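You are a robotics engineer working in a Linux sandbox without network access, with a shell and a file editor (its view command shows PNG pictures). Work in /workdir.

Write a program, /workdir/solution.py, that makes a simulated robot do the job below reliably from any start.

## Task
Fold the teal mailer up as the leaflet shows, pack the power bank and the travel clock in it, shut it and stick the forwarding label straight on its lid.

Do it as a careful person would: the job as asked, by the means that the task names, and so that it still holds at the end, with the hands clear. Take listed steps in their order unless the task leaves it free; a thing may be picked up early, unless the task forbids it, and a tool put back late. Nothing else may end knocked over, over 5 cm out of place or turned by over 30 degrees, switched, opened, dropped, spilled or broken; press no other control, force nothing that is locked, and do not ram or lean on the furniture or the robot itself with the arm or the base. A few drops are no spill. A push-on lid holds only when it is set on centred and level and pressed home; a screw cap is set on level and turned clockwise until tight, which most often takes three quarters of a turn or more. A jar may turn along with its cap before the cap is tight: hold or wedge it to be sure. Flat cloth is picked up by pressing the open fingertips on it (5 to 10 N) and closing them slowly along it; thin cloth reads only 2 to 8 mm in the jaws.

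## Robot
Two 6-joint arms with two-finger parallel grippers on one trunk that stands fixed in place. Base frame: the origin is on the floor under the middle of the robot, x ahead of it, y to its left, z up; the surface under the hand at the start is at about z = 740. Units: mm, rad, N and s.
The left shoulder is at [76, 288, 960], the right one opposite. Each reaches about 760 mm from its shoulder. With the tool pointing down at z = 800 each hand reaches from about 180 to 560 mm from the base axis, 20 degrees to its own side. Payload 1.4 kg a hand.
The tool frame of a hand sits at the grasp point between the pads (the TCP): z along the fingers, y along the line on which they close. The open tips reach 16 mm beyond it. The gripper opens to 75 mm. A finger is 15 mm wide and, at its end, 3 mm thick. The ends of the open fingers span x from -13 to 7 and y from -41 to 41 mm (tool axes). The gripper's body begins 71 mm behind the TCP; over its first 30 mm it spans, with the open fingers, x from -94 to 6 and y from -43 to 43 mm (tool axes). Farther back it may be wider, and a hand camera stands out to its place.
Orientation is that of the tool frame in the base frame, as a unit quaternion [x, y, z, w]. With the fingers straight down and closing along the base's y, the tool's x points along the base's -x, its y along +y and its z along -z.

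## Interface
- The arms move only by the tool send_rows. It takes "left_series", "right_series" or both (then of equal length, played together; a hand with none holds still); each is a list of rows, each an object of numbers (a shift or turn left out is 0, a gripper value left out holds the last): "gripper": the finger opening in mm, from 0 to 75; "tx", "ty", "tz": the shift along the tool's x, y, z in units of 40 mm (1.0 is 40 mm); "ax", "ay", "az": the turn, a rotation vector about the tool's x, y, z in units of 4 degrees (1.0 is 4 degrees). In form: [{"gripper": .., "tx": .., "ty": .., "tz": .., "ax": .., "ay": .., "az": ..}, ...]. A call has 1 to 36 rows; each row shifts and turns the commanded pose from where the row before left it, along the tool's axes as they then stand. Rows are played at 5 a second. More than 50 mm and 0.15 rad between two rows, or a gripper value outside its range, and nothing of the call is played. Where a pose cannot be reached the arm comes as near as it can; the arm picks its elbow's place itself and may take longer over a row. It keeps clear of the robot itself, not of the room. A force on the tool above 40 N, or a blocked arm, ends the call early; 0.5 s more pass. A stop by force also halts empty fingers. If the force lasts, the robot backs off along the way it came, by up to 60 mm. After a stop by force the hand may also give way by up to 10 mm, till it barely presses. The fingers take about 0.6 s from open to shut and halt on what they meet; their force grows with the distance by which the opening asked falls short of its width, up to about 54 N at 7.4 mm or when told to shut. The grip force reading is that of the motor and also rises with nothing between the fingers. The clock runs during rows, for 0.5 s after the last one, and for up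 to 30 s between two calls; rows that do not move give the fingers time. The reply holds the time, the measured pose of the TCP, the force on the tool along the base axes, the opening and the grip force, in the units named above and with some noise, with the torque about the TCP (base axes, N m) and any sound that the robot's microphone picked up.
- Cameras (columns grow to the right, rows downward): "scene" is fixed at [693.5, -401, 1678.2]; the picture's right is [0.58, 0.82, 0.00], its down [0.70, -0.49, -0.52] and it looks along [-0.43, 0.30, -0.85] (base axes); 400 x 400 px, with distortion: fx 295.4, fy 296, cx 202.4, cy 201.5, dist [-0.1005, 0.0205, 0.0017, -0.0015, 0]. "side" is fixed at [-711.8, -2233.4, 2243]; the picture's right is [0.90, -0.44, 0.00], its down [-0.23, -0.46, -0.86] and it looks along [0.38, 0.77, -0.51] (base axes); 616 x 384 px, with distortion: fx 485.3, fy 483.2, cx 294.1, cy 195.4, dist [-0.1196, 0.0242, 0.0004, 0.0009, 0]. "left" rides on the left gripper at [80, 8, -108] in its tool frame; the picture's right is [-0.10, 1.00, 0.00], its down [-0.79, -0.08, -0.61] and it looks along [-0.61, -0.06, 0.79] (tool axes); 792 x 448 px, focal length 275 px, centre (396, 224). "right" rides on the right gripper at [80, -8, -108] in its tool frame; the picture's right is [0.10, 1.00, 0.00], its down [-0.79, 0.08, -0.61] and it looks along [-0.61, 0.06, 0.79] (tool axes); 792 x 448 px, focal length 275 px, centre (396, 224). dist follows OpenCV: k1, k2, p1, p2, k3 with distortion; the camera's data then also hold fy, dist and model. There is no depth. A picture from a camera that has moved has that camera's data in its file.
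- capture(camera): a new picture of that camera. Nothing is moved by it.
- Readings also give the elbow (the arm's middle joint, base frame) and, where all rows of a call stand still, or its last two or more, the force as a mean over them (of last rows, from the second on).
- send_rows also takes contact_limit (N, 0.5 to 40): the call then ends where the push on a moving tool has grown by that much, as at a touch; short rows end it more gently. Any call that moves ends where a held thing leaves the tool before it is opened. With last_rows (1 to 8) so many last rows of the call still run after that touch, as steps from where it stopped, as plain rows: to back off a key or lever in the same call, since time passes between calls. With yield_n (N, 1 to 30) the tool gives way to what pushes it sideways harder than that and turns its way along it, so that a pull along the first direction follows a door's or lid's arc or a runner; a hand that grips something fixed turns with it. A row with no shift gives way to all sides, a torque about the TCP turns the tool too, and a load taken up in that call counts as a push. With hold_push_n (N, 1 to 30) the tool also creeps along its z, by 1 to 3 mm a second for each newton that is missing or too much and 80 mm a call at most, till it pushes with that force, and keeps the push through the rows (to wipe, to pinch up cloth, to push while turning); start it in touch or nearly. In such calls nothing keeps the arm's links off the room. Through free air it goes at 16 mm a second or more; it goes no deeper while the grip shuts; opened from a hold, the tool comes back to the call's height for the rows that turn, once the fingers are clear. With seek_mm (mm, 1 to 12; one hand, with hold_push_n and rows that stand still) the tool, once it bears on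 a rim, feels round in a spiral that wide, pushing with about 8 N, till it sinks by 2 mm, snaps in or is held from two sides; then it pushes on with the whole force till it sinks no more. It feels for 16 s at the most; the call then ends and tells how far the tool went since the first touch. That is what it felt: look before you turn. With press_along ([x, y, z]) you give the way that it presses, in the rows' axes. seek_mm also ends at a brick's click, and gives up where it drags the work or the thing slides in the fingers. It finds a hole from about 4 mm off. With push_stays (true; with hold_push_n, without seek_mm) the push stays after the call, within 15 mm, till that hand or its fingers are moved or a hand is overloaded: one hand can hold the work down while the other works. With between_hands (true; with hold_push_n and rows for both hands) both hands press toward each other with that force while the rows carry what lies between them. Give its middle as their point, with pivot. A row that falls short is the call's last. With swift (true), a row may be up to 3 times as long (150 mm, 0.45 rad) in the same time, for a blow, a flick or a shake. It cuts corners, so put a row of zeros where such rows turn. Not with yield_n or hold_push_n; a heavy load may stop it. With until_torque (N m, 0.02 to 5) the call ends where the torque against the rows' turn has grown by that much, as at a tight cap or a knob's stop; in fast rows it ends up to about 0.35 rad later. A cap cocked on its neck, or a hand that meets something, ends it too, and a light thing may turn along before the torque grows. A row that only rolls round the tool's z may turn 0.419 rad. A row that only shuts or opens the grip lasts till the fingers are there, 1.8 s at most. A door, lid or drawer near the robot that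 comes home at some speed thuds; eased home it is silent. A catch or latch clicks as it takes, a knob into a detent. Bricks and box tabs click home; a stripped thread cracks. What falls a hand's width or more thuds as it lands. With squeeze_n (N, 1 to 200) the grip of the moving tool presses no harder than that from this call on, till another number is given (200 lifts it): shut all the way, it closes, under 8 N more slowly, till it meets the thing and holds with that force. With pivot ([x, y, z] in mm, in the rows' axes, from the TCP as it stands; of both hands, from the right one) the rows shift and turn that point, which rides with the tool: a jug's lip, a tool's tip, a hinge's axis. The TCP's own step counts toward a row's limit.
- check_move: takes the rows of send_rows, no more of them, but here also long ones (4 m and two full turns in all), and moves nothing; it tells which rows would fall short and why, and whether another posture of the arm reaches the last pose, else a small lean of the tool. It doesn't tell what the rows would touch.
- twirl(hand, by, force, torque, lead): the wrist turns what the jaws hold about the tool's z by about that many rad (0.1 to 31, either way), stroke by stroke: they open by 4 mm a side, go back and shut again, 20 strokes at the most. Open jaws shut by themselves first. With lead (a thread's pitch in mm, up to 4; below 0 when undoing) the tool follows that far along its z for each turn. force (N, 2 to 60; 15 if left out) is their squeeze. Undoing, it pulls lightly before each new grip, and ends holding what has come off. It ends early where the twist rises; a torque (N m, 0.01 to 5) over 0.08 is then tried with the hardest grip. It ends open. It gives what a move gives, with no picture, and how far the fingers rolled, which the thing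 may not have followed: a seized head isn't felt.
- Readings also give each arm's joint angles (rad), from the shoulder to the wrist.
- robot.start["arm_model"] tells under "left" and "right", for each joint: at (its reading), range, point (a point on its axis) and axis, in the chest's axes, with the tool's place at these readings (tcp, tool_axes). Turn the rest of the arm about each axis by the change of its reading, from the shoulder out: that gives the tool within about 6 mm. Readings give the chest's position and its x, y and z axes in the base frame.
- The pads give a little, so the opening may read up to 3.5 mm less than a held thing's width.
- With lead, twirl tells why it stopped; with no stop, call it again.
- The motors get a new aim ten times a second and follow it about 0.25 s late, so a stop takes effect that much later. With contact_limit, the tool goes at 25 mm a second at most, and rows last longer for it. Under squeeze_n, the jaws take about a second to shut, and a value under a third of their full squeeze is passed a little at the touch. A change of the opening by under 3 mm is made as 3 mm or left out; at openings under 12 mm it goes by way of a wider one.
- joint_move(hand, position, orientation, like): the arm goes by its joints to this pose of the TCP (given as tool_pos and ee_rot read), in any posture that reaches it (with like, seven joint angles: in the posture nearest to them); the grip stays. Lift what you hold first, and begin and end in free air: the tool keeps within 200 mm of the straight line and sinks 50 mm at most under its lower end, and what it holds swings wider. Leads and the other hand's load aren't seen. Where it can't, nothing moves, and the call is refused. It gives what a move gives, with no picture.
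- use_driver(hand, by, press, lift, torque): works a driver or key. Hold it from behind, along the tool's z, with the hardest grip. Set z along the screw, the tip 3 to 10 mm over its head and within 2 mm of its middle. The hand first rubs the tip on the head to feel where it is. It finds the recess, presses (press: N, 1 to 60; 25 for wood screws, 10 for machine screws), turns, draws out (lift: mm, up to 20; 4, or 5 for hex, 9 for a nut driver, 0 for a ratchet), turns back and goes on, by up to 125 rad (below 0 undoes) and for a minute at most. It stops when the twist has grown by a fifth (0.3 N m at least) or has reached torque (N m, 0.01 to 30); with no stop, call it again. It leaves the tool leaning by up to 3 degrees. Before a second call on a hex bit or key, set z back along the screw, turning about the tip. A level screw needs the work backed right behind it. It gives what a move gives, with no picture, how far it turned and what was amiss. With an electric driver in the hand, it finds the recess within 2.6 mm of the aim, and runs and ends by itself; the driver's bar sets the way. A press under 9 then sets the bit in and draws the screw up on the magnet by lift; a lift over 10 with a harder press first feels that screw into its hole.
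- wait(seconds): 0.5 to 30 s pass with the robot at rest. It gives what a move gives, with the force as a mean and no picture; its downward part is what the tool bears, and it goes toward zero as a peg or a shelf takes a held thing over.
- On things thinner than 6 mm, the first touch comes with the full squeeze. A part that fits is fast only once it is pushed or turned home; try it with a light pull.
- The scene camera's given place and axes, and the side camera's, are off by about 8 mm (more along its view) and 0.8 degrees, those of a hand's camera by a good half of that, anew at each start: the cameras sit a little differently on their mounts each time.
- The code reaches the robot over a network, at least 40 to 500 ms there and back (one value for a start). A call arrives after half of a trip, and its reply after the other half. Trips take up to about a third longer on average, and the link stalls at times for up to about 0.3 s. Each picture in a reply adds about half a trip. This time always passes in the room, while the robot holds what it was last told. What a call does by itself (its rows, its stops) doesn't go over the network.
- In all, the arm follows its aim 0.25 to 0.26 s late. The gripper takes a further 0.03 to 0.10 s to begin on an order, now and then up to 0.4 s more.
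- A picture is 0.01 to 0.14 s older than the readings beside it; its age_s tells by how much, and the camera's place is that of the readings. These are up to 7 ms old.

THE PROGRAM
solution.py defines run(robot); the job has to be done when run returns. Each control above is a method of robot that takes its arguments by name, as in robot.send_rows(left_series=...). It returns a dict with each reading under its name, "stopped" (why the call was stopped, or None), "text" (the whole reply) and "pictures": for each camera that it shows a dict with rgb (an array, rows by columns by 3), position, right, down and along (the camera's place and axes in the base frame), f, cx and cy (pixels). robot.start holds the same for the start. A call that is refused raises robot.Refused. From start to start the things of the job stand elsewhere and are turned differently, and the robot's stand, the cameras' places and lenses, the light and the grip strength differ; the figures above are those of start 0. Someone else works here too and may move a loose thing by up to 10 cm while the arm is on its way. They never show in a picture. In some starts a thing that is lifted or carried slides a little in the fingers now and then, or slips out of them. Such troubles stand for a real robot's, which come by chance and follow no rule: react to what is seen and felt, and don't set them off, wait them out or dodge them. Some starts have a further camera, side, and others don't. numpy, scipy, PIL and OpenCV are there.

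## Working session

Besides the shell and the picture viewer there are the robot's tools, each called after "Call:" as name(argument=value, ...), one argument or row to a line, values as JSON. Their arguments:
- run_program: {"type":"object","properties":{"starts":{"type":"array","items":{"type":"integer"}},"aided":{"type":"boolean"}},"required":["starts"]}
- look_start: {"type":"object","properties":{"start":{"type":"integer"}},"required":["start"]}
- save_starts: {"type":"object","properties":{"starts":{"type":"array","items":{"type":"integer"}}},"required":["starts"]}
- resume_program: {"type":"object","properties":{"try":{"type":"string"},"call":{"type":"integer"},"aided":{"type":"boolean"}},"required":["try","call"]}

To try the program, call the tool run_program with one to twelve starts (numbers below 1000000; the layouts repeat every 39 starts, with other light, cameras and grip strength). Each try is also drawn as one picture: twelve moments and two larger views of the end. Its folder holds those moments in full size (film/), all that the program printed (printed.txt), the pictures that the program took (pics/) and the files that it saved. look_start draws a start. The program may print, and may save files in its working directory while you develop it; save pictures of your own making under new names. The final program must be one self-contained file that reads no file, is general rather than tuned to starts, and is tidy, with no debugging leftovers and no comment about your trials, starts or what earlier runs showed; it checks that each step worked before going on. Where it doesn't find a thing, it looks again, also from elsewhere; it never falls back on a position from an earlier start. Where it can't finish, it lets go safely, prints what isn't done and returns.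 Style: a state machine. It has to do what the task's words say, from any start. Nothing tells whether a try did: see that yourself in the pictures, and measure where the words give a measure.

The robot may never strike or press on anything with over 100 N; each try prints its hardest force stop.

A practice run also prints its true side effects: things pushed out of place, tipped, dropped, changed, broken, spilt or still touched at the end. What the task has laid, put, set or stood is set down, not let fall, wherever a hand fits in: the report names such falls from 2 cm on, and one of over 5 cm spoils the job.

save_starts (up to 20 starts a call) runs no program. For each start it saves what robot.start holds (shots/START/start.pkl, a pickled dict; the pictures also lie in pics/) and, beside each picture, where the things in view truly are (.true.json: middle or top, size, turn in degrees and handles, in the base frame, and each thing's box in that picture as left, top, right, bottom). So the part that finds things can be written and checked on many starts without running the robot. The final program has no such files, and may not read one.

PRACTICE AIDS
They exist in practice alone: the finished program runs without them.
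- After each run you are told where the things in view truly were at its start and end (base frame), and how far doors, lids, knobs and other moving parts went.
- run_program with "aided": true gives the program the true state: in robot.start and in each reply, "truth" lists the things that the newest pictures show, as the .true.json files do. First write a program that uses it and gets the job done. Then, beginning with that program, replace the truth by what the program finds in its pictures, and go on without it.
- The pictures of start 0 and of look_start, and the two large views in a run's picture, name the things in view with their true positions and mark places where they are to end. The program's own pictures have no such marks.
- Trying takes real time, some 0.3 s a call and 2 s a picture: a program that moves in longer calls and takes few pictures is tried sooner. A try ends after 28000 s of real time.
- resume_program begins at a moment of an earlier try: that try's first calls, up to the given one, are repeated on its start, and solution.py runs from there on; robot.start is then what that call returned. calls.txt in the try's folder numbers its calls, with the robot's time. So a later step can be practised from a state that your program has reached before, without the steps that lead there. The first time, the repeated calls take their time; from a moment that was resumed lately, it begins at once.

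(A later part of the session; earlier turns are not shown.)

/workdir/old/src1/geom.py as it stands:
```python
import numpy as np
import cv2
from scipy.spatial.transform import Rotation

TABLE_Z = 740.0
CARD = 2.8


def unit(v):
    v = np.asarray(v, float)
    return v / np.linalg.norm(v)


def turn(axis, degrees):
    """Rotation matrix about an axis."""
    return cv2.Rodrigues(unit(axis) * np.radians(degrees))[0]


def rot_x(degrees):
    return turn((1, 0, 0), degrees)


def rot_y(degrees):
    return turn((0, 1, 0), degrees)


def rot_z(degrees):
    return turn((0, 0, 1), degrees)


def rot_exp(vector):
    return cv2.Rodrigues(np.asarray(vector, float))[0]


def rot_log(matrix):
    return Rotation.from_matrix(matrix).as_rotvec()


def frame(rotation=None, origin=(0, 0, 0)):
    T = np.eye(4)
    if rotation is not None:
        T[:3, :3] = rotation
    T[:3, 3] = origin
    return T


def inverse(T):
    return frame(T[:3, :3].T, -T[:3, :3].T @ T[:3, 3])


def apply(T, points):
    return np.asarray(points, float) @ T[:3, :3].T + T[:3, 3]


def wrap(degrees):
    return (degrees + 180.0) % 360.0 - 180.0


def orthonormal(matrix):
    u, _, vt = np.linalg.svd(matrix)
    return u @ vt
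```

```bash
cd /workdir && cat src/geom.py src/kin.py src/model.py
```

```text
import itertools

import cv2
import numpy as np
from scipy.sparse import csgraph, csr_matrix
from scipy.spatial.transform import Rotation

TABLE_Z = 740.0
CARD = 2.8
HANDS = ('left', 'right')
SIDE = {'left': 1, 'right': -1}
OTHER = {'left': 'right', 'right': 'left'}
X, Y, UP = np.eye(3)


class Setback(Exception):
    """A step did not come out as it should."""


# ---------------------------------------------------------------- frames (4 x 4, singly or stacked)

def unit(v):
    v = np.asarray(v, float)
    return v / np.linalg.norm(v, axis=-1, keepdims=True)


def cross(a, b):
    a, b = np.asarray(a, float), np.asarray(b, float)
    return a[..., [1, 2, 0]] * b[..., [2, 0, 1]] - a[..., [2, 0, 1]] * b[..., [1, 2, 0]]


def turn(axis, degrees):
    """Rotation matrices about axes."""
    skew = cross(np.eye(3), unit(axis)[..., None, :])
    angle = np.radians(degrees)[..., None, None]
    return np.eye(3) + np.sin(angle) * skew + (1 - np.cos(angle)) * (skew @ skew)


def rot_x(degrees):
    return turn(X, degrees)


def rot_y(degrees):
    return turn(Y, degrees)


def rot_z(degrees):
    return turn(UP, degrees)


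def rot_exp(vector):
    return cv2.Rodrigues(np.asarray(vector, float))[0]


def rot_log(matrix):
    return Rotation.from_matrix(matrix).as_rotvec()


def frame(rotation=None, origin=(0, 0, 0)):
    rotation, origin = np.eye(3) if rotation is None else rotation, np.asarray(origin, float)
    T = np.zeros(np.broadcast_shapes(rotation.shape[:-2], origin.shape[:-1]) + (4, 4))
    T[..., :3, :3], T[..., :3, 3], T[..., 3, 3] = rotation, origin, 1
    return T


def rotate(R, vectors):
    return (R @ np.asarray(vectors, float)[..., None])[..., 0]


def inverse(T):
    R = np.swapaxes(T[..., :3, :3], -1, -2)
    return frame(R, -rotate(R, T[..., :3, 3]))


def apply(T, points):
    if T.ndim == 2:
        return np.asarray(points, float) @ T[:3, :3].T + T[:3, 3]
    return rotate(T[..., :3, :3], points) + T[..., :3, 3]


def placed(R, place, point):
    """The frame with axes R that has its own point at a given place."""
    return frame(R, np.asarray(place, float) - rotate(R, point))


def pointing(along, camera_side):
    """Tool axes with the fingers along one direction and the camera toward another."""
    z = unit(along)
    y = unit(cross(z, camera_side))
    return np.stack(np.broadcast_arrays(cross(y, z), y, z), -1)


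def vectors(x, y, z):
    return np.stack(np.broadcast_arrays(x, y, z), -1).astype(float)


def sin(degrees):
    return np.sin(np.radians(degrees))


def cos(degrees):
    return np.cos(np.radians(degrees))


def heading(vector):
    return np.degrees(np.arctan2(vector[..., 1], vector[..., 0]))


def wrap(degrees):
    return (degrees + 180.0) % 360.0 - 180.0


def orthonormal(matrix):
    u, _, vt = np.linalg.svd(matrix)
    return u @ vt


def blend(A, B, t, point=(0, 0, 0)):
    """A frame part way from A to B; the given tool point goes in a straight line."""
    R = A[:3, :3] @ rot_exp(t * rot_log(A[:3, :3].T @ B[:3, :3]))
    return placed(R, (1 - t) * apply(A, point) + t * apply(B, point), point)


def apart(A, B, point=(0, 0, 0)):
    """Distance (mm) and angle (degrees) between two frames."""
    angle = np.degrees(np.linalg.norm(rot_log(A[:3, :3].T @ B[:3, :3])))
    return np.linalg.norm(apply(A, point) - apply(B, point)), angle


def densify(start, goals, step, angle=5.0, point=(0, 0, 0)):
    """Frames, one a row, that lead from start through the goals."""
    path = []
    for goal in goals:
        distance, twist = apart(start, goal, point)
        count = max(1, int(np.ceil(max(distance / step, twist / angle) - 1e-6)))
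        path += [blend(start, goal, (i + 1) / count, point) for i in range(count)]
        start = goal


# ---------------------------------------------------------------- arm kinematics

JOINTS = [0, 1, 3, 4, 5, 6]
DOWN = np.diag([-1.0, 1.0, -1.0])
WRIST = np.array([-43.9, 0.0, -166.0])


class Chain:
    """The nominal chain of one arm, as the motors' readings describe it."""
    SHOULDER, UPPER, FOREARM, CROOK, KNUCKLE = 20.0, 264.0, 244.9, 60.0, 74.1

    def __init__(self, model, chest, side):
        self.side = side
        self.at = np.array(model['at'])[JOINTS]
        self.limits = np.array(model['range'])[JOINTS]
        self.points = apply(chest, np.array(model['point'])[JOINTS])
        self.axes = unit(np.array(model['axis'])[JOINTS] @ chest[:3, :3].T)
        self.tool = chest @ frame(orthonormal(np.array(model['tool_axes']).T), model['tcp'])
        self.foot = np.r_[self.points[0, :2], self.points[1, 2]]

    def forward(self, q):
        """Tool frame, joint points and joint axes."""
        turns = turn(self.axes, np.degrees(q - self.at))
        R, t = np.eye(3), np.zeros(3)
        points, axes = np.empty((2,) + q.shape + (3,))
        for i in range(6):
            points[..., i, :], axes[..., i, :] = R @ self.points[i] + t, R @ self.axes[i]
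            R = R @ turns[..., i, :, :]
            t = points[..., i, :] - R @ self.points[i]
        return frame(R, t) @ self.tool, points, axes

    def guess(self, goal):
        """Joint angles for tool frames in closed form, and how far the arm could still stretch (mm)."""
        x, z = goal[..., :3, 0], goal[..., :3, 2]
        wrist = apply(goal, WRIST) - self.foot
        swing = heading(wrist)
        radial, lateral = vectors(cos(swing), sin(swing), 0), vectors(-sin(swing), cos(swing), 0)
        pitch = np.arctan2((z * radial).sum(-1), z[..., 2]) % (2 * np.pi)
        tilt = np.arcsin(np.clip((z * lateral).sum(-1), -1, 1))
        out = (wrist * radial).sum(-1) - self.SHOULDER - self.KNUCKLE * np.sin(pitch)
        up = wrist[..., 2] - self.KNUCKLE * np.cos(pitch)
        span, lower = np.hypot(out, up), np.hypot(self.FOREARM, self.CROOK)
        elbow = np.arccos(np.clip((span ** 2 - self.UPPER ** 2 - lower ** 2) / (2 * self.UPPER * lower), -1, 1))
        shoulder = np.arctan2(out, up) - np.arctan2(lower * np.sin(elbow), self.UPPER + lower * np.cos(elbow))
        elbow = elbow + np.arctan2(self.CROOK, self.FOREARM)
        unrolled = np.cos(pitch)[..., None] * radial - np.sin(pitch)[..., None] * UP
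        roll = np.arctan2((cross(unrolled, x) * z).sum(-1), (unrolled * x).sum(-1))
        q = [-self.side * np.radians(swing), shoulder, elbow, pitch - shoulder - elbow,
             np.pi / 2 + self.side * tilt, -self.side * roll]
        return np.stack(q, -1), self.UPPER + lower - span

    def refine(self, goal, q):
        """Joint angles for tool frames, from angles that are nearly right."""
        for _ in range(3):
            T, points, axes = self.forward(q)
            twist = cross(np.swapaxes(T[..., :3, :3], -1, -2), np.swapaxes(goal[..., :3, :3], -1, -2)).sum(-2) / 2
            error = np.concatenate([goal[..., :3, 3] - T[..., :3, 3], 200 * twist], -1)
            J = np.concatenate([cross(axes, T[..., None, :3, 3] - points), 200 * axes], -1)
            q = q + np.linalg.solve(J @ np.swapaxes(J, -1, -2) + 20 * np.eye(6), J @ error[..., None])[..., 0]
        return q


def camera_mount(side):
    """The hand camera's nominal frame in the tool frame; side is +1 for the left hand."""
    axes = [[-0.0975 * side, 0.9952, 0], [-0.7867, -0.077 * side, -0.6125], [-0.6095, -0.06 * side, 0.7905]]
    return frame(orthonormal(np.array(axes).T), [80, 7.9 * side, -107.8])


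class ArmModel:
    """Where the tool and its camera truly are, given the motors' angles and the arm's error terms.

    The terms: base shift and tilt (6), joint zeros (6), sag per unit load (6), play (6), camera mount (6).
    """
    SIZE = 30
    MEAN = np.r_[0, 0, -2, 0, -0.5, 0, np.zeros(6), 0, 0.03, 0.21, 0.46, 0.45, 0,
                 -0.17, -0.06, -0.02, 0, -0.08, -0.02, np.zeros(6)]
    SPREAD = np.r_[3, 3, 5, 0.6, 0.6, 0.3, 2.5, 1.5, 1.5, 3, 2, 2, 0.01, 0.05, 0.1, 0.25, 0.25, 0.01,
                   np.full(6, 0.06), 4, 4, 9, 0.5, 0.5, 0.5]
    MASSES = np.triu(np.tile([1.3, 1.0, 0.45, 0.4, 0.7], (6, 1)), -1)
    STIFFNESS = np.array([55, 70, 70, 22, 12, 12.0])
    SHUNNED = np.array([0, 0, 0, 0, 6, 0])

    def __init__(self, chain):
        self.chain = chain
        self.mount = camera_mount(chain.side)
        self.terms = self.MEAN.copy()

    def load(self, q):
        """Gravity's torque on each joint (N m), from rough link masses."""
        T, points, axes = self.chain.forward(q)
        hand = apply(T, (-40, 0, -100))[..., None, :]
        centres = np.concatenate([(points[..., 1:5, :] + points[..., 2:6, :]) / 2, hand], -2)
        lever = self.MASSES @ centres - self.MASSES.sum(1)[:, None] * points
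        return 0.00981 * cross(lever, axes)[..., 2] - (0, 8, 5, 0, 0, 0)

    def base(self, terms):
        return placed(rot_exp(np.radians(terms[3:6])), self.chain.points[0] + terms[:3], self.chain.points[0])

    def bend(self, terms, load, lean):
        return np.radians(terms[6:12] + terms[12:18] * load + terms[18:24] * lean)

    def links(self, q, lean=0.0):
        """The true tool frame, joint points and joint axes."""
        base = self.base(self.terms)
        T, points, axes = self.chain.forward(q + self.bend(self.terms, self.load(q), lean))
        return base @ T, apply(base, points), axes @ base[:3, :3].T

    def true_mount(self, terms):
        return self.mount @ frame(rot_exp(np.radians(terms[27:30])), terms[24:27])

    def camera(self, terms, q, load, lean):
        """The camera's frame, and its shift and turn (base axes) per unit of each term."""
        base = self.base(terms)
        T, points, axes = self.chain.forward(q + self.bend(terms, load, lean))
        C = base @ T @ self.true_mount(terms)
        points, axes = apply(base, points), axes @ base[:3, :3].T

        def turns(about, through):
            return np.radians(np.r_[cross(about, C[:3, 3] - through).T, about.T])
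        joints = turns(axes, points)
        return C, np.c_[np.eye(6, 3), turns(np.eye(3), points[0]), joints, joints * load, joints * lean,
                        np.r_[C[:3, :3], np.zeros((3, 3))], turns(C[:3, :3].T, C[:3, 3])]

    def solve(self, goal, exact=True):
        """Motor angles that bring the tool truly to these frames, and the margin to the arm's limits (degrees)."""
        goal = inverse(self.base(self.terms)) @ goal
        links, stretch = self.chain.guess(goal)
        q = links - self.bend(self.terms, 0.0, 0.0)
        if exact:
            q = self.chain.refine(goal, links) - self.bend(self.terms, self.load(q), 0.0)
        return q, np.minimum(self.spare(q), (stretch - 8) / 2)

    def spare(self, q):
        return (np.degrees(np.minimum(q - self.chain.limits[:, 0], self.chain.limits[:, 1] - q)) - self.SHUNNED).min(-1)

    def strain(self, q, force, point):
        """How far the soft joints must be urged beyond their angles to bear with a force at a tool point."""
        T, points, axes = self.chain.forward(q)
        return rotate(cross(axes, apply(T, point)[..., None, :] - points), force) / 1000 / self.STIFFNESS


# ---------------------------------------------------------------- the mailer's shape
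#
# Box frame: origin in the middle of the floor panel, in the card's middle plane; x along the long side
# (+x is the side named R), +y toward the lid, z up. Outlines are given as they lie in the flat blank.

FLOOR_X, FLOOR_Y = 88.2, 56.5
WALL = 63.0
EAR_X, WING_X = 85.0, 77.0
TOP_X, INNER_X, INNER_END = 151.2, 158.2, 217.0
LID_Y, TUCK_Y, TUCK_END, FRONT_END = 119.5, 229.0, 286.0, 117.3


def arc(x, y, radius, start, end, count):
    return [(x + radius * np.cos(a), y + radius * np.sin(a)) for a in np.radians(np.linspace(start, end, count))]


def mirrored(half):
    return half + [(-x, y) for x, y in half[::-1]]


def blank_panels():
    """name: (parent, point on the crease, crease axis, outline)."""
    panels = {
        'floor': (None, (0, 0), (1, 0), mirrored([(FLOOR_X, -FLOOR_Y), (FLOOR_X, FLOOR_Y)])),
        'front': ('floor', (0, -FLOOR_Y), (-1, 0),
                  mirrored(arc(0, -FRONT_END, 10.5, 67, 0, 3) + [(EAR_X, -FRONT_END), (EAR_X, -FLOOR_Y)])),
        'back': ('floor', (0, FLOOR_Y), (1, 0), mirrored([(EAR_X, FLOOR_Y), (EAR_X, LID_Y)])),
        'lid': ('back', (0, LID_Y), (1, 0), mirrored([(WING_X, LID_Y), (WING_X, TUCK_Y)])),
        'tuck': ('lid', (0, TUCK_Y), (1, 0), mirrored([(72, TUCK_Y)] + arc(50, TUCK_END - 22, 22, 0, 90, 5))),
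    }
    ear = [(EAR_X, 59.5), (133, 59.5), (135.6, 62), (135.6, 100.3), (112, 113.9), (EAR_X, 116)]
    wing = [(WING_X, 122.5), (88, 124), (102, 132), (118.5, 149.5), (130, 168), (130, 203), (WING_X, 222)]
    for side, s in (('R', 1), ('L', -1)):
        def sided(points):
            return [(s * x, y) for x, y in points]
        for name, parent, crease, outline in (
                ('front_ear', 'front', EAR_X, [(x, -y) for x, y in ear]),
                ('back_ear', 'back', EAR_X, ear),
                ('wing', 'lid', WING_X, wing),
                ('outer', 'floor', FLOOR_X, [(FLOOR_X, -57), (TOP_X, -57), (TOP_X, 57), (FLOOR_X, 57)]),
                ('top', 'outer' + side, TOP_X, [(TOP_X, -53.2), (INNER_X, -53.2), (INNER_X, 53.2), (TOP_X, 53.2)]),
                ('inner', 'top' + side, INNER_X, [(INNER_X, -53.2), (INNER_END, -50), (INNER_END, 50), (INNER_X, 53.2)])):
            panels[name + side] = (parent, (s * crease, 0), (0, -s), sided(outline))
    return panels


class Blank:
    """Panels and creases of the mailer. A shape is an array of crease angles in degrees, one a panel."""

    def __init__(self):
        panels = blank_panels()
        self.names = list(panels)
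        self.index = {name: i for i, name in enumerate(self.names)}
        self.parent = [self.index.get(p[0], -1) for p in panels.values()]
        self.pivot = np.array([(*p[1], 0) for p in panels.values()], float)
        self.axis = np.array([(*p[2], 0) for p in panels.values()], float)
        self.outlines = [self.anticlockwise(np.array(p[3], float)) for p in panels.values()]
        self.count = len(self.names)
        self.carries = np.eye(self.count, dtype=bool)
        for i in range(1, self.count):
            self.carries[:, i] |= self.carries[:, self.parent[i]]
        self.chart = np.full((960, 960), -1, np.int8)
        for i, outline in enumerate(self.outlines):
            cv2.fillPoly(self.chart, [np.round(self.to_chart(outline) * 16).astype(np.int32)], i, shift=4)
        self.distances = np.array([self.distance_map(outline) for outline in self.outlines])
        self.sample_edges()

    @staticmethod
    def anticlockwise(outline):
        following = np.roll(outline, -1, 0)
        area = (outline[:, 0] * following[:, 1] - outline[:, 1] * following[:, 0]).sum()
        return outline if area > 0 else outline[::-1]

    @staticmethod
    def distance_map(outline):
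        image = np.ones((700, 700), np.uint8)
        cv2.fillPoly(image, [np.round((outline + (350, 280)) * 16).astype(np.int32)], 0, shift=4)
        return cv2.distanceTransform(image, cv2.DIST_L2, 5)

    @staticmethod
    def to_chart(points):
        return (points + (240, 160)) * 2

    def panel_at(self, points):
        """The panel that holds each point of the flat blank, or -1."""
        cell = np.clip(np.round(self.to_chart(points)), 0, 959).astype(int)
        return self.chart[cell[..., 1], cell[..., 0]]

    def sample_edges(self, spacing=4.0):
        points, along, owner = [], [], []
        for i, outline in enumerate(self.outlines):
            for a, b in zip(outline, np.roll(outline, -1, 0)):
                length = np.linalg.norm(b - a)
                count = int(round(length / spacing)) if length > 7.5 else 0
                for t in (np.arange(count) + 0.5) / max(count, 1):
                    points.append((*(a + (b - a) * t), 0))
                    along.append((*(b - a) / length, 0))
                    owner.append(i)
        self.edge, self.along, self.owner = np.array(points), np.array(along), np.array(owner)
        self.outward = np.c_[self.along[:, 1], -self.along[:, 0], self.along[:, 2]]
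        self.neighbour = self.panel_at((self.edge + 0.9 * self.outward)[:, :2])

    def frames(self, shape):
        """For each panel, the transform from flat-blank coordinates to the box frame."""
        out = placed(turn(self.axis, shape), self.pivot, self.pivot)
        out[..., 0, :, :] = np.eye(4)
        for i in range(1, self.count):
            out[..., i, :, :] = out[..., self.parent[i], :, :] @ out[..., i, :, :]
        return out

    def changed(self, shape, **angles):
        """A shape, or a series of them, with some creases at other angles."""
        out = np.tile(shape, np.broadcast_shapes(*map(np.shape, angles.values())) + (1,))
        for name, angle in angles.items():
            out[..., self.index[name]] = angle
        return out

    def crease(self, name, shape):
        """A panel's crease as a frame: x out along the unfolded panel, z the way it folds."""
        i = self.index[name]
        axes = np.c_[cross(UP, self.axis[i]), -self.axis[i], UP]
        return self.frames(shape)[self.parent[i]] @ frame(axes, self.pivot[i])

    def gaps(self, frames, points):
        """Distance from points (.., n, 3) to each panel (.., panel, n)."""
        local = (points[..., None, :, :] - frames[..., None, :3, 3]) @ frames[..., :3, :3]
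        cell = np.clip(np.round(local[..., :2] + (350, 280)), 0, 699).astype(int)
        beside = self.distances[np.arange(self.count)[:, None], cell[..., 1], cell[..., 0]]
        return np.hypot(beside, local[..., 2]) - CARD / 2

    def cast(self, frames, eye, targets):
        """Per panel, the fraction of the way from the eye to each target at which it is hit (inf: missed)."""
        R, t = frames[:, :3, :3], frames[:, :3, 3]
        origin = np.einsum('kji,kj->ki', R, eye - t)
        rays = (targets - eye) @ R
        depth = -origin[:, 2:] / np.where(np.abs(rays[..., 2]) < 1e-6, 1e-6, rays[..., 2])
        hit = self.panel_at(origin[:, None, :2] + depth[..., None] * rays[..., :2])
        return np.where((hit == np.arange(self.count)[:, None]) & (depth > 0), depth, np.inf)


BLANK = Blank()
```

```bash
cd /workdir && cat src/edges.py src/estimate.py src/body.py src/motion.py
```

```text
# ---------------------------------------------------------------- pictures

class View:
    """A picture with its lens, and the colour measures that tell card, table and gripper apart."""

    def __init__(self, picture):
        self.rgb = np.asarray(picture['rgb'])[..., :3]
        self.focal = np.array([picture['f'], picture.get('fy', picture['f'])], float)
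        self.centre = np.array([picture['cx'], picture['cy']], float) - 0.5
        axes = np.array([picture['right'], picture['down'], picture['along']], float).T
        self.stated = frame(orthonormal(axes), picture['position'])
        if 'dist' in picture:
            K = np.array([[self.focal[0], 0, self.centre[0]], [0, self.focal[1], self.centre[1]], [0, 0, 1]])
            self.rgb = cv2.undistort(np.ascontiguousarray(self.rgb), K, np.array(picture['dist'], float))
        smooth = cv2.GaussianBlur(self.rgb.astype(np.float32), (0, 0), 0.7)
        r, g, b = smooth[..., 0], smooth[..., 1], smooth[..., 2]
        self.teal = (g - r) / (g + r + 20)
        self.wood = (r - b) / (r + b + 40)
        self.red, self.green = r.copy(), g.copy()
        self.size = np.array(self.rgb.shape[1::-1])

    def project(self, points):
        """Pixels of points given in the camera's frame."""
        return points[..., :2] / np.maximum(points[..., 2:], 1.0) * self.focal + self.centre

    def rays(self, pixels):
        flat = (np.asarray(pixels, float) - self.centre) / self.focal
        return np.concatenate([flat, np.ones_like(flat[..., :1])], -1)

    def inside(self, pixels, margin=3):
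        return ((pixels >= margin) & (pixels < self.size - margin)).all(-1)


def sample(image, pixels):
    """Values of an image at a two-dimensional array of pixels."""
    pixels = np.clip(pixels, -1e4, 1e4).astype(np.float32)
    return cv2.remap(image, pixels[..., 0], pixels[..., 1], cv2.INTER_LINEAR, borderMode=cv2.BORDER_REPLICATE)


def peaks(strength, offsets):
    """Place and height of each row's highest peak, to a fraction of a step."""
    rows = np.arange(len(strength))
    k = np.clip(strength.argmax(1), 1, strength.shape[1] - 2)
    a, b, c = strength[rows, k - 1], strength[rows, k], strength[rows, k + 1]
    shift = np.clip(0.5 * (a - c) / np.minimum(a - 2 * b + c, -1e-6), -1, 1)
    return offsets[k] + shift * (offsets[1] - offsets[0]), b


def fingertip_pixels(views):
    """The two open fingertips in a hand's pictures: the only things that stay dark in all of them."""
    liveliness = [2.0 * v.rgb.max(-1) - v.rgb.min(-1) for v in views]
    image = cv2.GaussianBlur(np.percentile(liveliness, 70, axis=0).astype(np.float32), (0, 0), 0.6)
    image = cv2.resize(image[140:260, 270:522], None, fx=4, fy=4, interpolation=cv2.INTER_LINEAR)
    tips = []
    for start in (0, 504):
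        half = image[:, start:start + 504]
        dark, bright = np.percentile(half[-60:], 10), np.median(half[:160])
        count, labels, stats, _ = cv2.connectedComponentsWithStats((half < (dark + bright) / 2).astype(np.uint8))
        if count < 2:
            return None
        rows, columns = np.nonzero(labels == 1 + stats[1:, cv2.CC_STAT_AREA].argmax())
        cap = rows < rows.min() + 8
        tips.append(((columns[cap].mean() + start + 0.5) / 4 + 269.5, rows.min() / 4 + 139.5))
    return np.array(tips)


# ---------------------------------------------------------------- what is believed about arms and mailer

TIP = np.array([6.0, 39.2, 15.0])


class Shot:
    """A hand camera's picture with the motor angles at which it was taken."""

    def __init__(self, hand, view, q, load, lean, slack=1.0):
        self.hand, self.view, self.q, self.load, self.lean, self.slack = hand, view, q, load, lean, slack
        self.camera = None


class Edges:
    """Places in one picture at which edges of the card were found."""

    def __init__(self, shot, points, owner, normal, found, weight, sought):
        self.shot, self.points, self.owner, self.normal = shot, points, owner, normal
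        self.found, self.weight, self.sought = found, weight, sought
        self.miss = np.zeros(len(points))


class Belief:
    """One Gaussian over both arms' error terms, the mailer's place and its crease angles."""
    ARM = {'left': slice(0, ArmModel.SIZE), 'right': slice(ArmModel.SIZE, 2 * ArmModel.SIZE)}
    PLACE = slice(2 * ArmModel.SIZE, 2 * ArmModel.SIZE + 6)
    SHAPE = slice(PLACE.stop, PLACE.stop + BLANK.count)
    SIZE = SHAPE.stop
    WOBBLE = np.array([0.7, 0.7, 0.7, 0.2, 0.2, 0.2])

    def __init__(self, models):
        self.models = models
        self.mean = np.r_[ArmModel.MEAN, ArmModel.MEAN, 400, 0, TABLE_Z + CARD / 2, 0, 0, -90, np.zeros(BLANK.count)]
        self.cov = np.diag(np.r_[ArmModel.SPREAD, ArmModel.SPREAD, 30, 30, 0.05, 0.02, 0.02, 8,
                                 np.full(BLANK.count, 0.02)] ** 2)

    def box(self, mean=None):
        place = (self.mean if mean is None else mean)[self.PLACE]
        return frame(rot_z(place[5]) @ rot_exp(np.radians([place[3], place[4], 0])), place[:3])

    @property
    def shape(self):
        return self.mean[self.SHAPE]

    def angle(self, name):
        return self.shape[BLANK.index[name]]

    def doubt(self, name):
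        i = self.SHAPE.start + BLANK.index[name]
        return np.sqrt(self.cov[i, i])

    def reset(self, i, value, spread):
        self.cov[i, :] = self.cov[:, i] = 0
        self.cov[i, i], self.mean[i] = spread ** 2, value

    def expect(self, name, angle, spread):
        self.reset(self.SHAPE.start + BLANK.index[name], angle, spread)

    def put(self, x, y, yaw, shift, twist):
        for k, value, spread in ((0, x, shift), (1, y, shift), (5, yaw, twist)):
            self.reset(self.PLACE.start + k, value, spread)

    def loosen(self, shift, twist):
        for k, spread in ((0, shift), (1, shift), (5, twist)):
            self.cov[self.PLACE.start + k, self.PLACE.start + k] += spread ** 2

    def publish(self):
        for hand in HANDS:
            self.models[hand].terms = self.mean[self.ARM[hand]].copy()

    def see_fingertips(self, hand, view, pixels):
        """Fix the camera's place on the hand from where it sees the open fingertips."""
        model, part = self.models[hand], self.ARM[hand]
        tips = np.array([TIP * (1, -1, 1), TIP])

        def pixels_at(terms):
            return view.project(apply(inverse(model.true_mount(terms)), tips)).ravel()
        mean = self.mean.copy()
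        for _ in range(4):
            now = pixels_at(mean[part])
            H = np.zeros((4, self.SIZE))
            for k in range(24, 30):
                H[:, part.start + k] = (pixels_at(mean[part] + 0.01 * np.eye(ArmModel.SIZE)[k]) - now) / 0.01
            gain = self.cov @ H.T @ np.linalg.inv(H @ self.cov @ H.T + 0.3 ** 2 * np.eye(4))
            mean = self.mean + gain @ (pixels.ravel() - now + H @ (mean - self.mean))
        if np.abs(pixels_at(mean[part]) - pixels.ravel()).max() > 1.5:
            return False
        self.mean, self.cov = mean, self.cov - gain @ H @ self.cov
        self.publish()
        return True

    def camera(self, shot, mean, wobble):
        C, J = self.models[shot.hand].camera(mean[self.ARM[shot.hand]], shot.q, shot.load, shot.lean)
        return frame(rot_exp(np.radians(wobble[3:])) @ C[:3, :3], C[:3, 3] + wobble[:3]), J

    def find_edges(self, shot, C, mean, reach):
        """Seek the card's outline across each edge that the camera should see, within reach pixels."""
        view, frames = shot.view, BLANK.frames(mean[self.SHAPE])
        to_camera = inverse(C) @ self.box(mean)
        eye = inverse(to_camera)[:3, 3]
        R, t = frames[BLANK.owner, :3, :3], frames[BLANK.owner, :3, 3]
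        middle, along, outward = (np.einsum('nij,nj->ni', R, v) for v in (BLANK.edge, BLANK.along, BLANK.outward))
        middle, face = middle + t, R[:, :, 2]
        sight = middle - eye
        distance = np.linalg.norm(sight, axis=1)
        across = cross(along, sight)
        across /= np.linalg.norm(across, axis=1)[:, None] + 1e-9
        across *= np.where((across * outward).sum(1) < 0, -1, 1)[:, None]
        lift = np.sign((across * face).sum(1)) * CARD / 2
        rim = middle + lift[:, None] * face
        seen = apply(to_camera, rim)
        pixels = view.project(seen)
        keep = (seen[:, 2] > 20) & view.inside(pixels, 6) & (np.abs((along * sight).sum(1)) < 0.97 * distance)
        step = (distance / view.focal[0])[:, None] * across
        hits = BLANK.cast(frames, eye, middle - 0.5 * outward)
        keep &= ~(hits < 1 - 4.0 / distance).any(0)
        for pixels_out in (2.0, 5.0):
            keep &= ~np.isfinite(BLANK.cast(frames, eye, rim + pixels_out * step)).any(0)
        chosen = np.flatnonzero(keep)
        if len(chosen) < 5:
            return None
        pixels = pixels[chosen]
        tangent = view.project(apply(to_camera, (rim + along)[chosen])) - pixels
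        normal = np.c_[tangent[:, 1], -tangent[:, 0]] / (np.linalg.norm(tangent, axis=1)[:, None] + 1e-9)
        normal *= np.sign(((view.project(apply(to_camera, (rim + step)[chosen])) - pixels) * normal).sum(1))[:, None]
        offsets = np.arange(-reach - 4, reach + 4.01, 0.5)
        line = pixels[:, None] + offsets[None, :, None] * normal[:, None]
        teal, wood, red = sample(view.teal, line), sample(view.wood, line), sample(view.red, line)
        rise = (red[:, 9:-7] - red[:, 7:-9]) * ((teal[:, :-16] > 0.12) & (wood[:, 16:] > 0.08))
        offsets = offsets[8:-8]
        shift, height = peaks(rise * np.exp(-(offsets / reach) ** 2 / 4), offsets)
        good = height > 4
        points = BLANK.edge[chosen] + lift[chosen, None] * (0, 0, 1)
        return Edges(shot, points[good], BLANK.owner[chosen][good], normal[good],
                     (pixels + shift[:, None] * normal)[good], np.ones(good.sum()), len(chosen))

    def linearise(self, edges, C, camera_jacobian, mean):
        """Pixel misses of the found edges, and their change with the state and with the picture's wobble."""
        view, box = edges.shot.view, self.box(mean)
        frames = box @ BLANK.frames(mean[self.SHAPE])
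        world = np.einsum('nij,nj->ni', frames[edges.owner, :3, :3], edges.points) + frames[edges.owner, :3, 3]
        seen = apply(inverse(C), world)
        seen[:, 2] = np.maximum(seen[:, 2], 5.0)
        edges.miss = ((edges.found - view.project(seen)) * edges.normal).sum(1)
        scaled = edges.normal * view.focal / seen[:, 2:]
        pull = np.c_[scaled, -(scaled * seen[:, :2]).sum(1) / seen[:, 2]] @ C[:3, :3].T
        by_camera = -np.c_[pull, cross(world - C[:3, 3], pull)]
        J = np.zeros((len(world), self.SIZE))
        J[:, self.ARM[edges.shot.hand]] = by_camera @ camera_jacobian
        box_axes = np.c_[box[:3, :2], (0, 0, 1)]
        J[:, self.PLACE] = np.c_[pull, np.radians(cross(world - box[:3, 3], pull) @ box_axes)]
        axes = np.einsum('kij,kj->ki', frames[:, :3, :3], BLANK.axis)
        pivots = np.einsum('kij,kj->ki', frames[:, :3, :3], BLANK.pivot) + frames[:, :3, 3]
        swing = cross(world, pull) @ axes.T - pull @ cross(axes, pivots).T
        J[:, self.SHAPE] = np.radians(swing) * BLANK.carries[:, edges.owner].T
        J[:, self.SHAPE.start] = 0
        return J, by_camera * np.r_[1, 1, 1, np.radians([1, 1, 1])]

    def fit(self, shots, reaches=(14, 9, 6, 4, 3), start=None):
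        """Fit the pictures. Gives the mean, covariance and edges; the belief itself is left as it is."""
        size = self.SIZE + 6 * len(shots)
        prior = np.r_[self.mean, np.zeros(size - self.SIZE)]
        knowledge = np.zeros((size, size))
        knowledge[:self.SIZE, :self.SIZE] = np.linalg.inv(self.cov)
        wobbles = [slice(self.SIZE + 6 * i, self.SIZE + 6 * i + 6) for i in range(len(shots))]
        for shot, part in zip(shots, wobbles):
            knowledge[part, part] = np.diag((shot.slack * self.WOBBLE) ** -2)
        x = prior.copy()
        if start is not None:
            x[:self.SIZE] = start
        for reach in reaches:
            found = [self.find_edges(shot, self.camera(shot, x, x[part])[0], x, reach)
                     for shot, part in zip(shots, wobbles)]
            for _ in range(3):
                H, g = knowledge.copy(), knowledge @ (prior - x)
                for shot, part, edges in zip(shots, wobbles, found):
                    shot.camera, camera_jacobian = self.camera(shot, x, x[part])
                    if edges is None or not len(edges.points):
                        continue
                    J = np.zeros((len(edges.points), size))
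                    J[:, :self.SIZE], J[:, part] = self.linearise(edges, shot.camera, camera_jacobian, x)
                    noise = 0.3 * reach
                    weight = edges.weight / noise ** 2 / (1 + (edges.miss / noise) ** 2)
                    H += J.T @ (J * weight[:, None])
                    g += J.T @ (edges.miss * weight)
                x = x + np.linalg.solve(H, g)
        return x[:self.SIZE], np.linalg.inv(H)[:self.SIZE, :self.SIZE], [e for e in found if e is not None]

    def adopt(self, mean, cov):
        self.mean, self.cov = mean.copy(), (cov + cov.T) / 2
        self.publish()


# ---------------------------------------------------------------- the arms' bulk, as balls

class Bulk:
    """Balls that cover an arm: the two fingers, the hand with its camera, the wrist, forearm and upper arm."""
    FINGER = np.array([(-2, 1.5, 13, 3), (3, 1.5, 13, 3), (-8, 3, 4, 4.5), (2, 3, 4, 4.5), (-17, 4, -7, 6), (-7, 4, -7, 6),
                       (3, 4, -7, 6), (-28, 6, -21, 8), (-13, 6, -21, 8), (3, 6, -21, 8), (-42, 8, -37, 10),
                       (-20, 8, -37, 10), (3, 9, -37, 11), (-80, 10, -55, 12), (-58, 10, -52, 13), (-36, 10, -54, 13),
                       (-15, 10, -54, 13), (4, 10, -54, 13)])
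    PALM = np.array([(x, y, -77, 17) for x in (-82, -55, -30, -6) for y in (-30, 0, 30)]
                    + [(-44, 0, z, 31) for z in (-105, -130, -155, -180)] + [(-83, 0, -98, 16)]
                    + [(x, 0, -123, 6) for x in (-5, 8, 21, 34, 47, 60)] + [(83, 0, -120, 21)])
    HAND = np.r_[FINGER, FINGER * (1, -1, 1, 1), PALM]
    FINGERS = 2 * len(FINGER)
    SPREAD = np.r_[np.repeat([0.5, -0.5], len(FINGER)), np.zeros(len(PALM))][:, None] * Y
    RADII = np.r_[HAND[:, 3], 36, 38, 32, 38, 38, np.full(7, 36), np.full(5, 48)]
    LOWER = len(RADII) - 12
    AT_WORK = np.r_[np.maximum(0, 16 + 0.17 * (HAND[:, 2] - 16)), np.zeros(len(RADII) - len(HAND))]
    LARGE = np.flatnonzero(RADII >= 6)

    @classmethod
    def centres(cls, links, opening):
        T, points, axes = links
        local = cls.HAND[:, :3] + np.asarray(opening, float)[..., None, None] * cls.SPREAD
        shoulder, elbow, knuckle, motor = (points[..., [i], :] for i in (1, 2, 3, 4))
        wrist, hinge = apply(T, WRIST)[..., None, :], axes[..., [3], :]
        crook = elbow + 60 * unit(cross(hinge, elbow - knuckle) + 0.245 * (knuckle - elbow))
        return np.concatenate([
            local @ np.swapaxes(T[..., :3, :3], -1, -2) + T[..., None, :3, 3],
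            wrist + np.c_[[45, 72]] * unit(motor - wrist), (knuckle + motor) / 2, knuckle + np.c_[[15, -15]] * hinge,
            crook + np.c_[np.linspace(0, 0.86, 7)] * (knuckle - crook),
            shoulder + np.c_[np.linspace(0.2, 1, 5)] * (elbow - shoulder)], -2)

    @classmethod
    def between(cls, a, b):
        """The gap from each ball of an arm (.., ball, 3) to another arm in any of its poses."""
        b = b[..., cls.LARGE, :].reshape(-1, 3)
        squared = (a ** 2).sum(-1)[..., None] + (b ** 2).sum(-1) - 2 * a @ b.T
        radii = np.resize(cls.RADII[cls.LARGE], len(b))
        return (np.sqrt(np.maximum(squared, 0)) - radii).min(-1) - cls.RADII


class Block:
    """A thing in the way, as a box with a frame and half sizes."""

    def __init__(self, pose, half):
        self.pose, self.half = pose, np.array(half, float)

    def gaps(self, points):
        return np.linalg.norm(np.maximum(np.abs(apply(inverse(self.pose), points)) - self.half, 0), axis=-1)


STAND = Block(frame(None, (0, 0, 805)), (156, 417, 45))


# ---------------------------------------------------------------- moving the arms

TIP_END = np.array([0.0, 0.0, 16.0])
WIDE = 75.0


class Arm:
    """One arm: its readings, the pose last commanded, and commands that make up for the joints' friction."""
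    FRICTION = np.radians([0.33, 1.1, 0.65, 0.45, 0.62, 0.45])

    def __init__(self, hand, start):
        self.hand = hand
        chest = frame(orthonormal(np.array(start['chest axes']).T), start['chest position'])
        self.chain = Chain(start['arm_model'][hand], chest, SIDE[hand])
        self.model = ArmModel(self.chain)
        self.read(start)
        self.resync()
        self.opening = min(self.width, WIDE)

    def read(self, reply):
        self.stated = frame(Rotation.from_quat(reply[self.hand + '_ee_rot']).as_matrix(), reply[self.hand + '_tool_pos'])
        self.q = self.chain.refine(self.stated, np.array(reply[self.hand + '_joint angles'])[JOINTS])
        self.width = reply[self.hand + '_grip_width']
        self.force = np.array(reply[self.hand + '_contact_force'])

    def resync(self):
        self.command, self.q_command = self.stated.copy(), self.q.copy()

    @property
    def lean(self):
        """Which way each joint is being urged, from -1 to 1."""
        return np.clip((self.q_command - self.q) / self.FRICTION, -1, 1)

    @property
    def tool(self):
        return self.model.links(self.q, self.lean)[0]

    @property
    def balls(self):
        """The arm where it is, and where the robot takes its command to put it."""
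        return np.array([Bulk.centres(links, self.width)
                         for links in (self.model.links(self.q), self.chain.forward(self.q_command))])

    def joint_path(self, frames):
        path, margin = self.model.solve(frames)
        if margin.min() < -4:
            raise Setback(f'the {self.hand} arm cannot reach that far')
        return path

    def commands(self, path, forces=None, point=TIP_END):
        """Commands that lead each joint by its friction along a path, and bear with forces at a tool point."""
        lead, last, out = self.lean * self.FRICTION, self.q, []
        for q in path:
            lead = np.clip(lead + 12 * (q - last), -self.FRICTION, self.FRICTION)
            out.append(q + lead)
            last = q
        return np.array(out) + (0 if forces is None else self.model.strain(path, forces, point))

    def even(self, commands, openings):
        """Commands with their openings, and steps put in wherever one would be too long for a row."""
        commands = np.clip(commands, *(self.chain.limits + (0.004, -0.004)).T)
        openings = np.broadcast_to(self.opening if openings is None else openings, len(commands))
        joints = np.r_[[self.q_command], commands]
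        frames, out = self.chain.forward(joints)[0], []
        for i, opening in enumerate(openings):
            distance, angle = apart(frames[i], frames[i + 1])
            count = int(np.ceil(max(distance / 44, angle / 7.6, 1e-6)))
            out += [(q, opening) for q in np.linspace(joints[i], joints[i + 1], count + 1)[1:]]
        return out

    def rows(self, steps):
        rows = []
        for q, opening in steps:
            T = self.chain.forward(q)[0]
            step = inverse(self.command) @ T
            values = np.r_[step[:3, 3] / 40, np.degrees(rot_log(step[:3, :3])) / 4]
            rows.append(dict(zip(('tx', 'ty', 'tz', 'ax', 'ay', 'az'), map(float, values))))
            if opening != self.opening:
                rows[-1]['gripper'] = self.opening = float(np.clip(opening, 0, WIDE))
            self.command, self.q_command = T, q
        return rows


class Rig:
    """Both arms and the robot that plays their rows."""

    def __init__(self, robot):
        self.robot, self.heard = robot, ''
        self.arms = {hand: Arm(hand, robot.start) for hand in HANDS}

    def play(self, moves, rest=0, **options):
        """Play commands and openings, given per hand. A stop is a setback unless a contact limit asks for one."""
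        steps = {hand: self.arms[hand].even(*move) for hand, move in moves.items()}
        length = max(map(len, steps.values())) + rest
        steps = {hand: some + [some[-1]] * (length - len(some)) for hand, some in steps.items()}
        for first in range(0, length, 36):
            series = {hand + '_series': self.arms[hand].rows(some[first:first + 36]) for hand, some in steps.items()}
            reply = self.robot.send_rows(**series, **options)
            self.heard += ''.join(line for line in reply['text'].splitlines() if 'sound' in line)
            for arm in self.arms.values():
                arm.read(reply)
            if reply['stopped'] or 'short by' in reply['text']:
                for hand in moves:
                    self.arms[hand].resync()
                if 'contact_limit' in options:
                    return False
                raise Setback(f"a move ended early: {reply['stopped'] or 'it fell short'}")
        return True

    def along(self, hand, goals, openings=None, forces=None, point=TIP_END, step=15.0, angle=5.0):
        """Commands and openings for a path through goals; openings and forces are given at the goals."""
        arm = self.arms[hand]
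        goals = np.reshape(goals, (-1, 4, 4))
        pieces = [densify(a, [b], step, angle, point) for a, b in zip([arm.tool, *goals], goals)]
        ends = np.cumsum([len(piece) for piece in pieces]) - 1
        rows = np.arange(ends[-1] + 1)
        if openings is not None:
            openings = np.interp(rows, ends, np.broadcast_to(openings, len(goals)))
        if forces is not None:
            forces = np.array([np.interp(rows, ends, part) for part in np.broadcast_to(forces, (len(goals), 3)).T]).T
        return arm.commands(arm.joint_path(np.concatenate(pieces)), forces, point), openings

    def move(self, hand, goals, openings=None, forces=None, point=TIP_END, step=15.0, angle=5.0, **options):
        return self.play({hand: self.along(hand, goals, openings, forces, point, step, angle)}, **options)

    def grip(self, hand, opening, rest=2, **options):
        """Work the fingers alone. Gives the width that they come to."""
        arm = self.arms[hand]
        self.play({hand: ([arm.q_command], opening)}, rest, **options)
        return arm.width

    def settle(self, hand, goal, point=TIP_END, tolerance=1.2):
        """Work off what the soft joints leave between the tool and its goal."""
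        arm = self.arms[hand]
        for _ in range(3):
            if apart(arm.tool, goal, point)[0] < tolerance:
                break
            error = arm.joint_path(goal) - arm.q
            urge, need = arm.q_command - arm.q, np.sign(error) * arm.FRICTION
            slipping = np.sign(error) * (urge - need) > -0.3 * arm.FRICTION
            urge = np.where(np.abs(error) > np.radians(0.08), np.where(slipping, urge, need) + error, urge)
            self.play({hand: ([arm.q + urge], None)}, rest=2)

    def shot(self, hand, slack=1.0):
        arm = self.arms[hand]
        view = View(self.robot.capture(camera=hand)['pictures'][hand])
        q = arm.chain.refine(view.stated @ inverse(arm.model.mount), arm.q)
        return Shot(hand, view, q, arm.model.load(q), arm.lean, slack)
```

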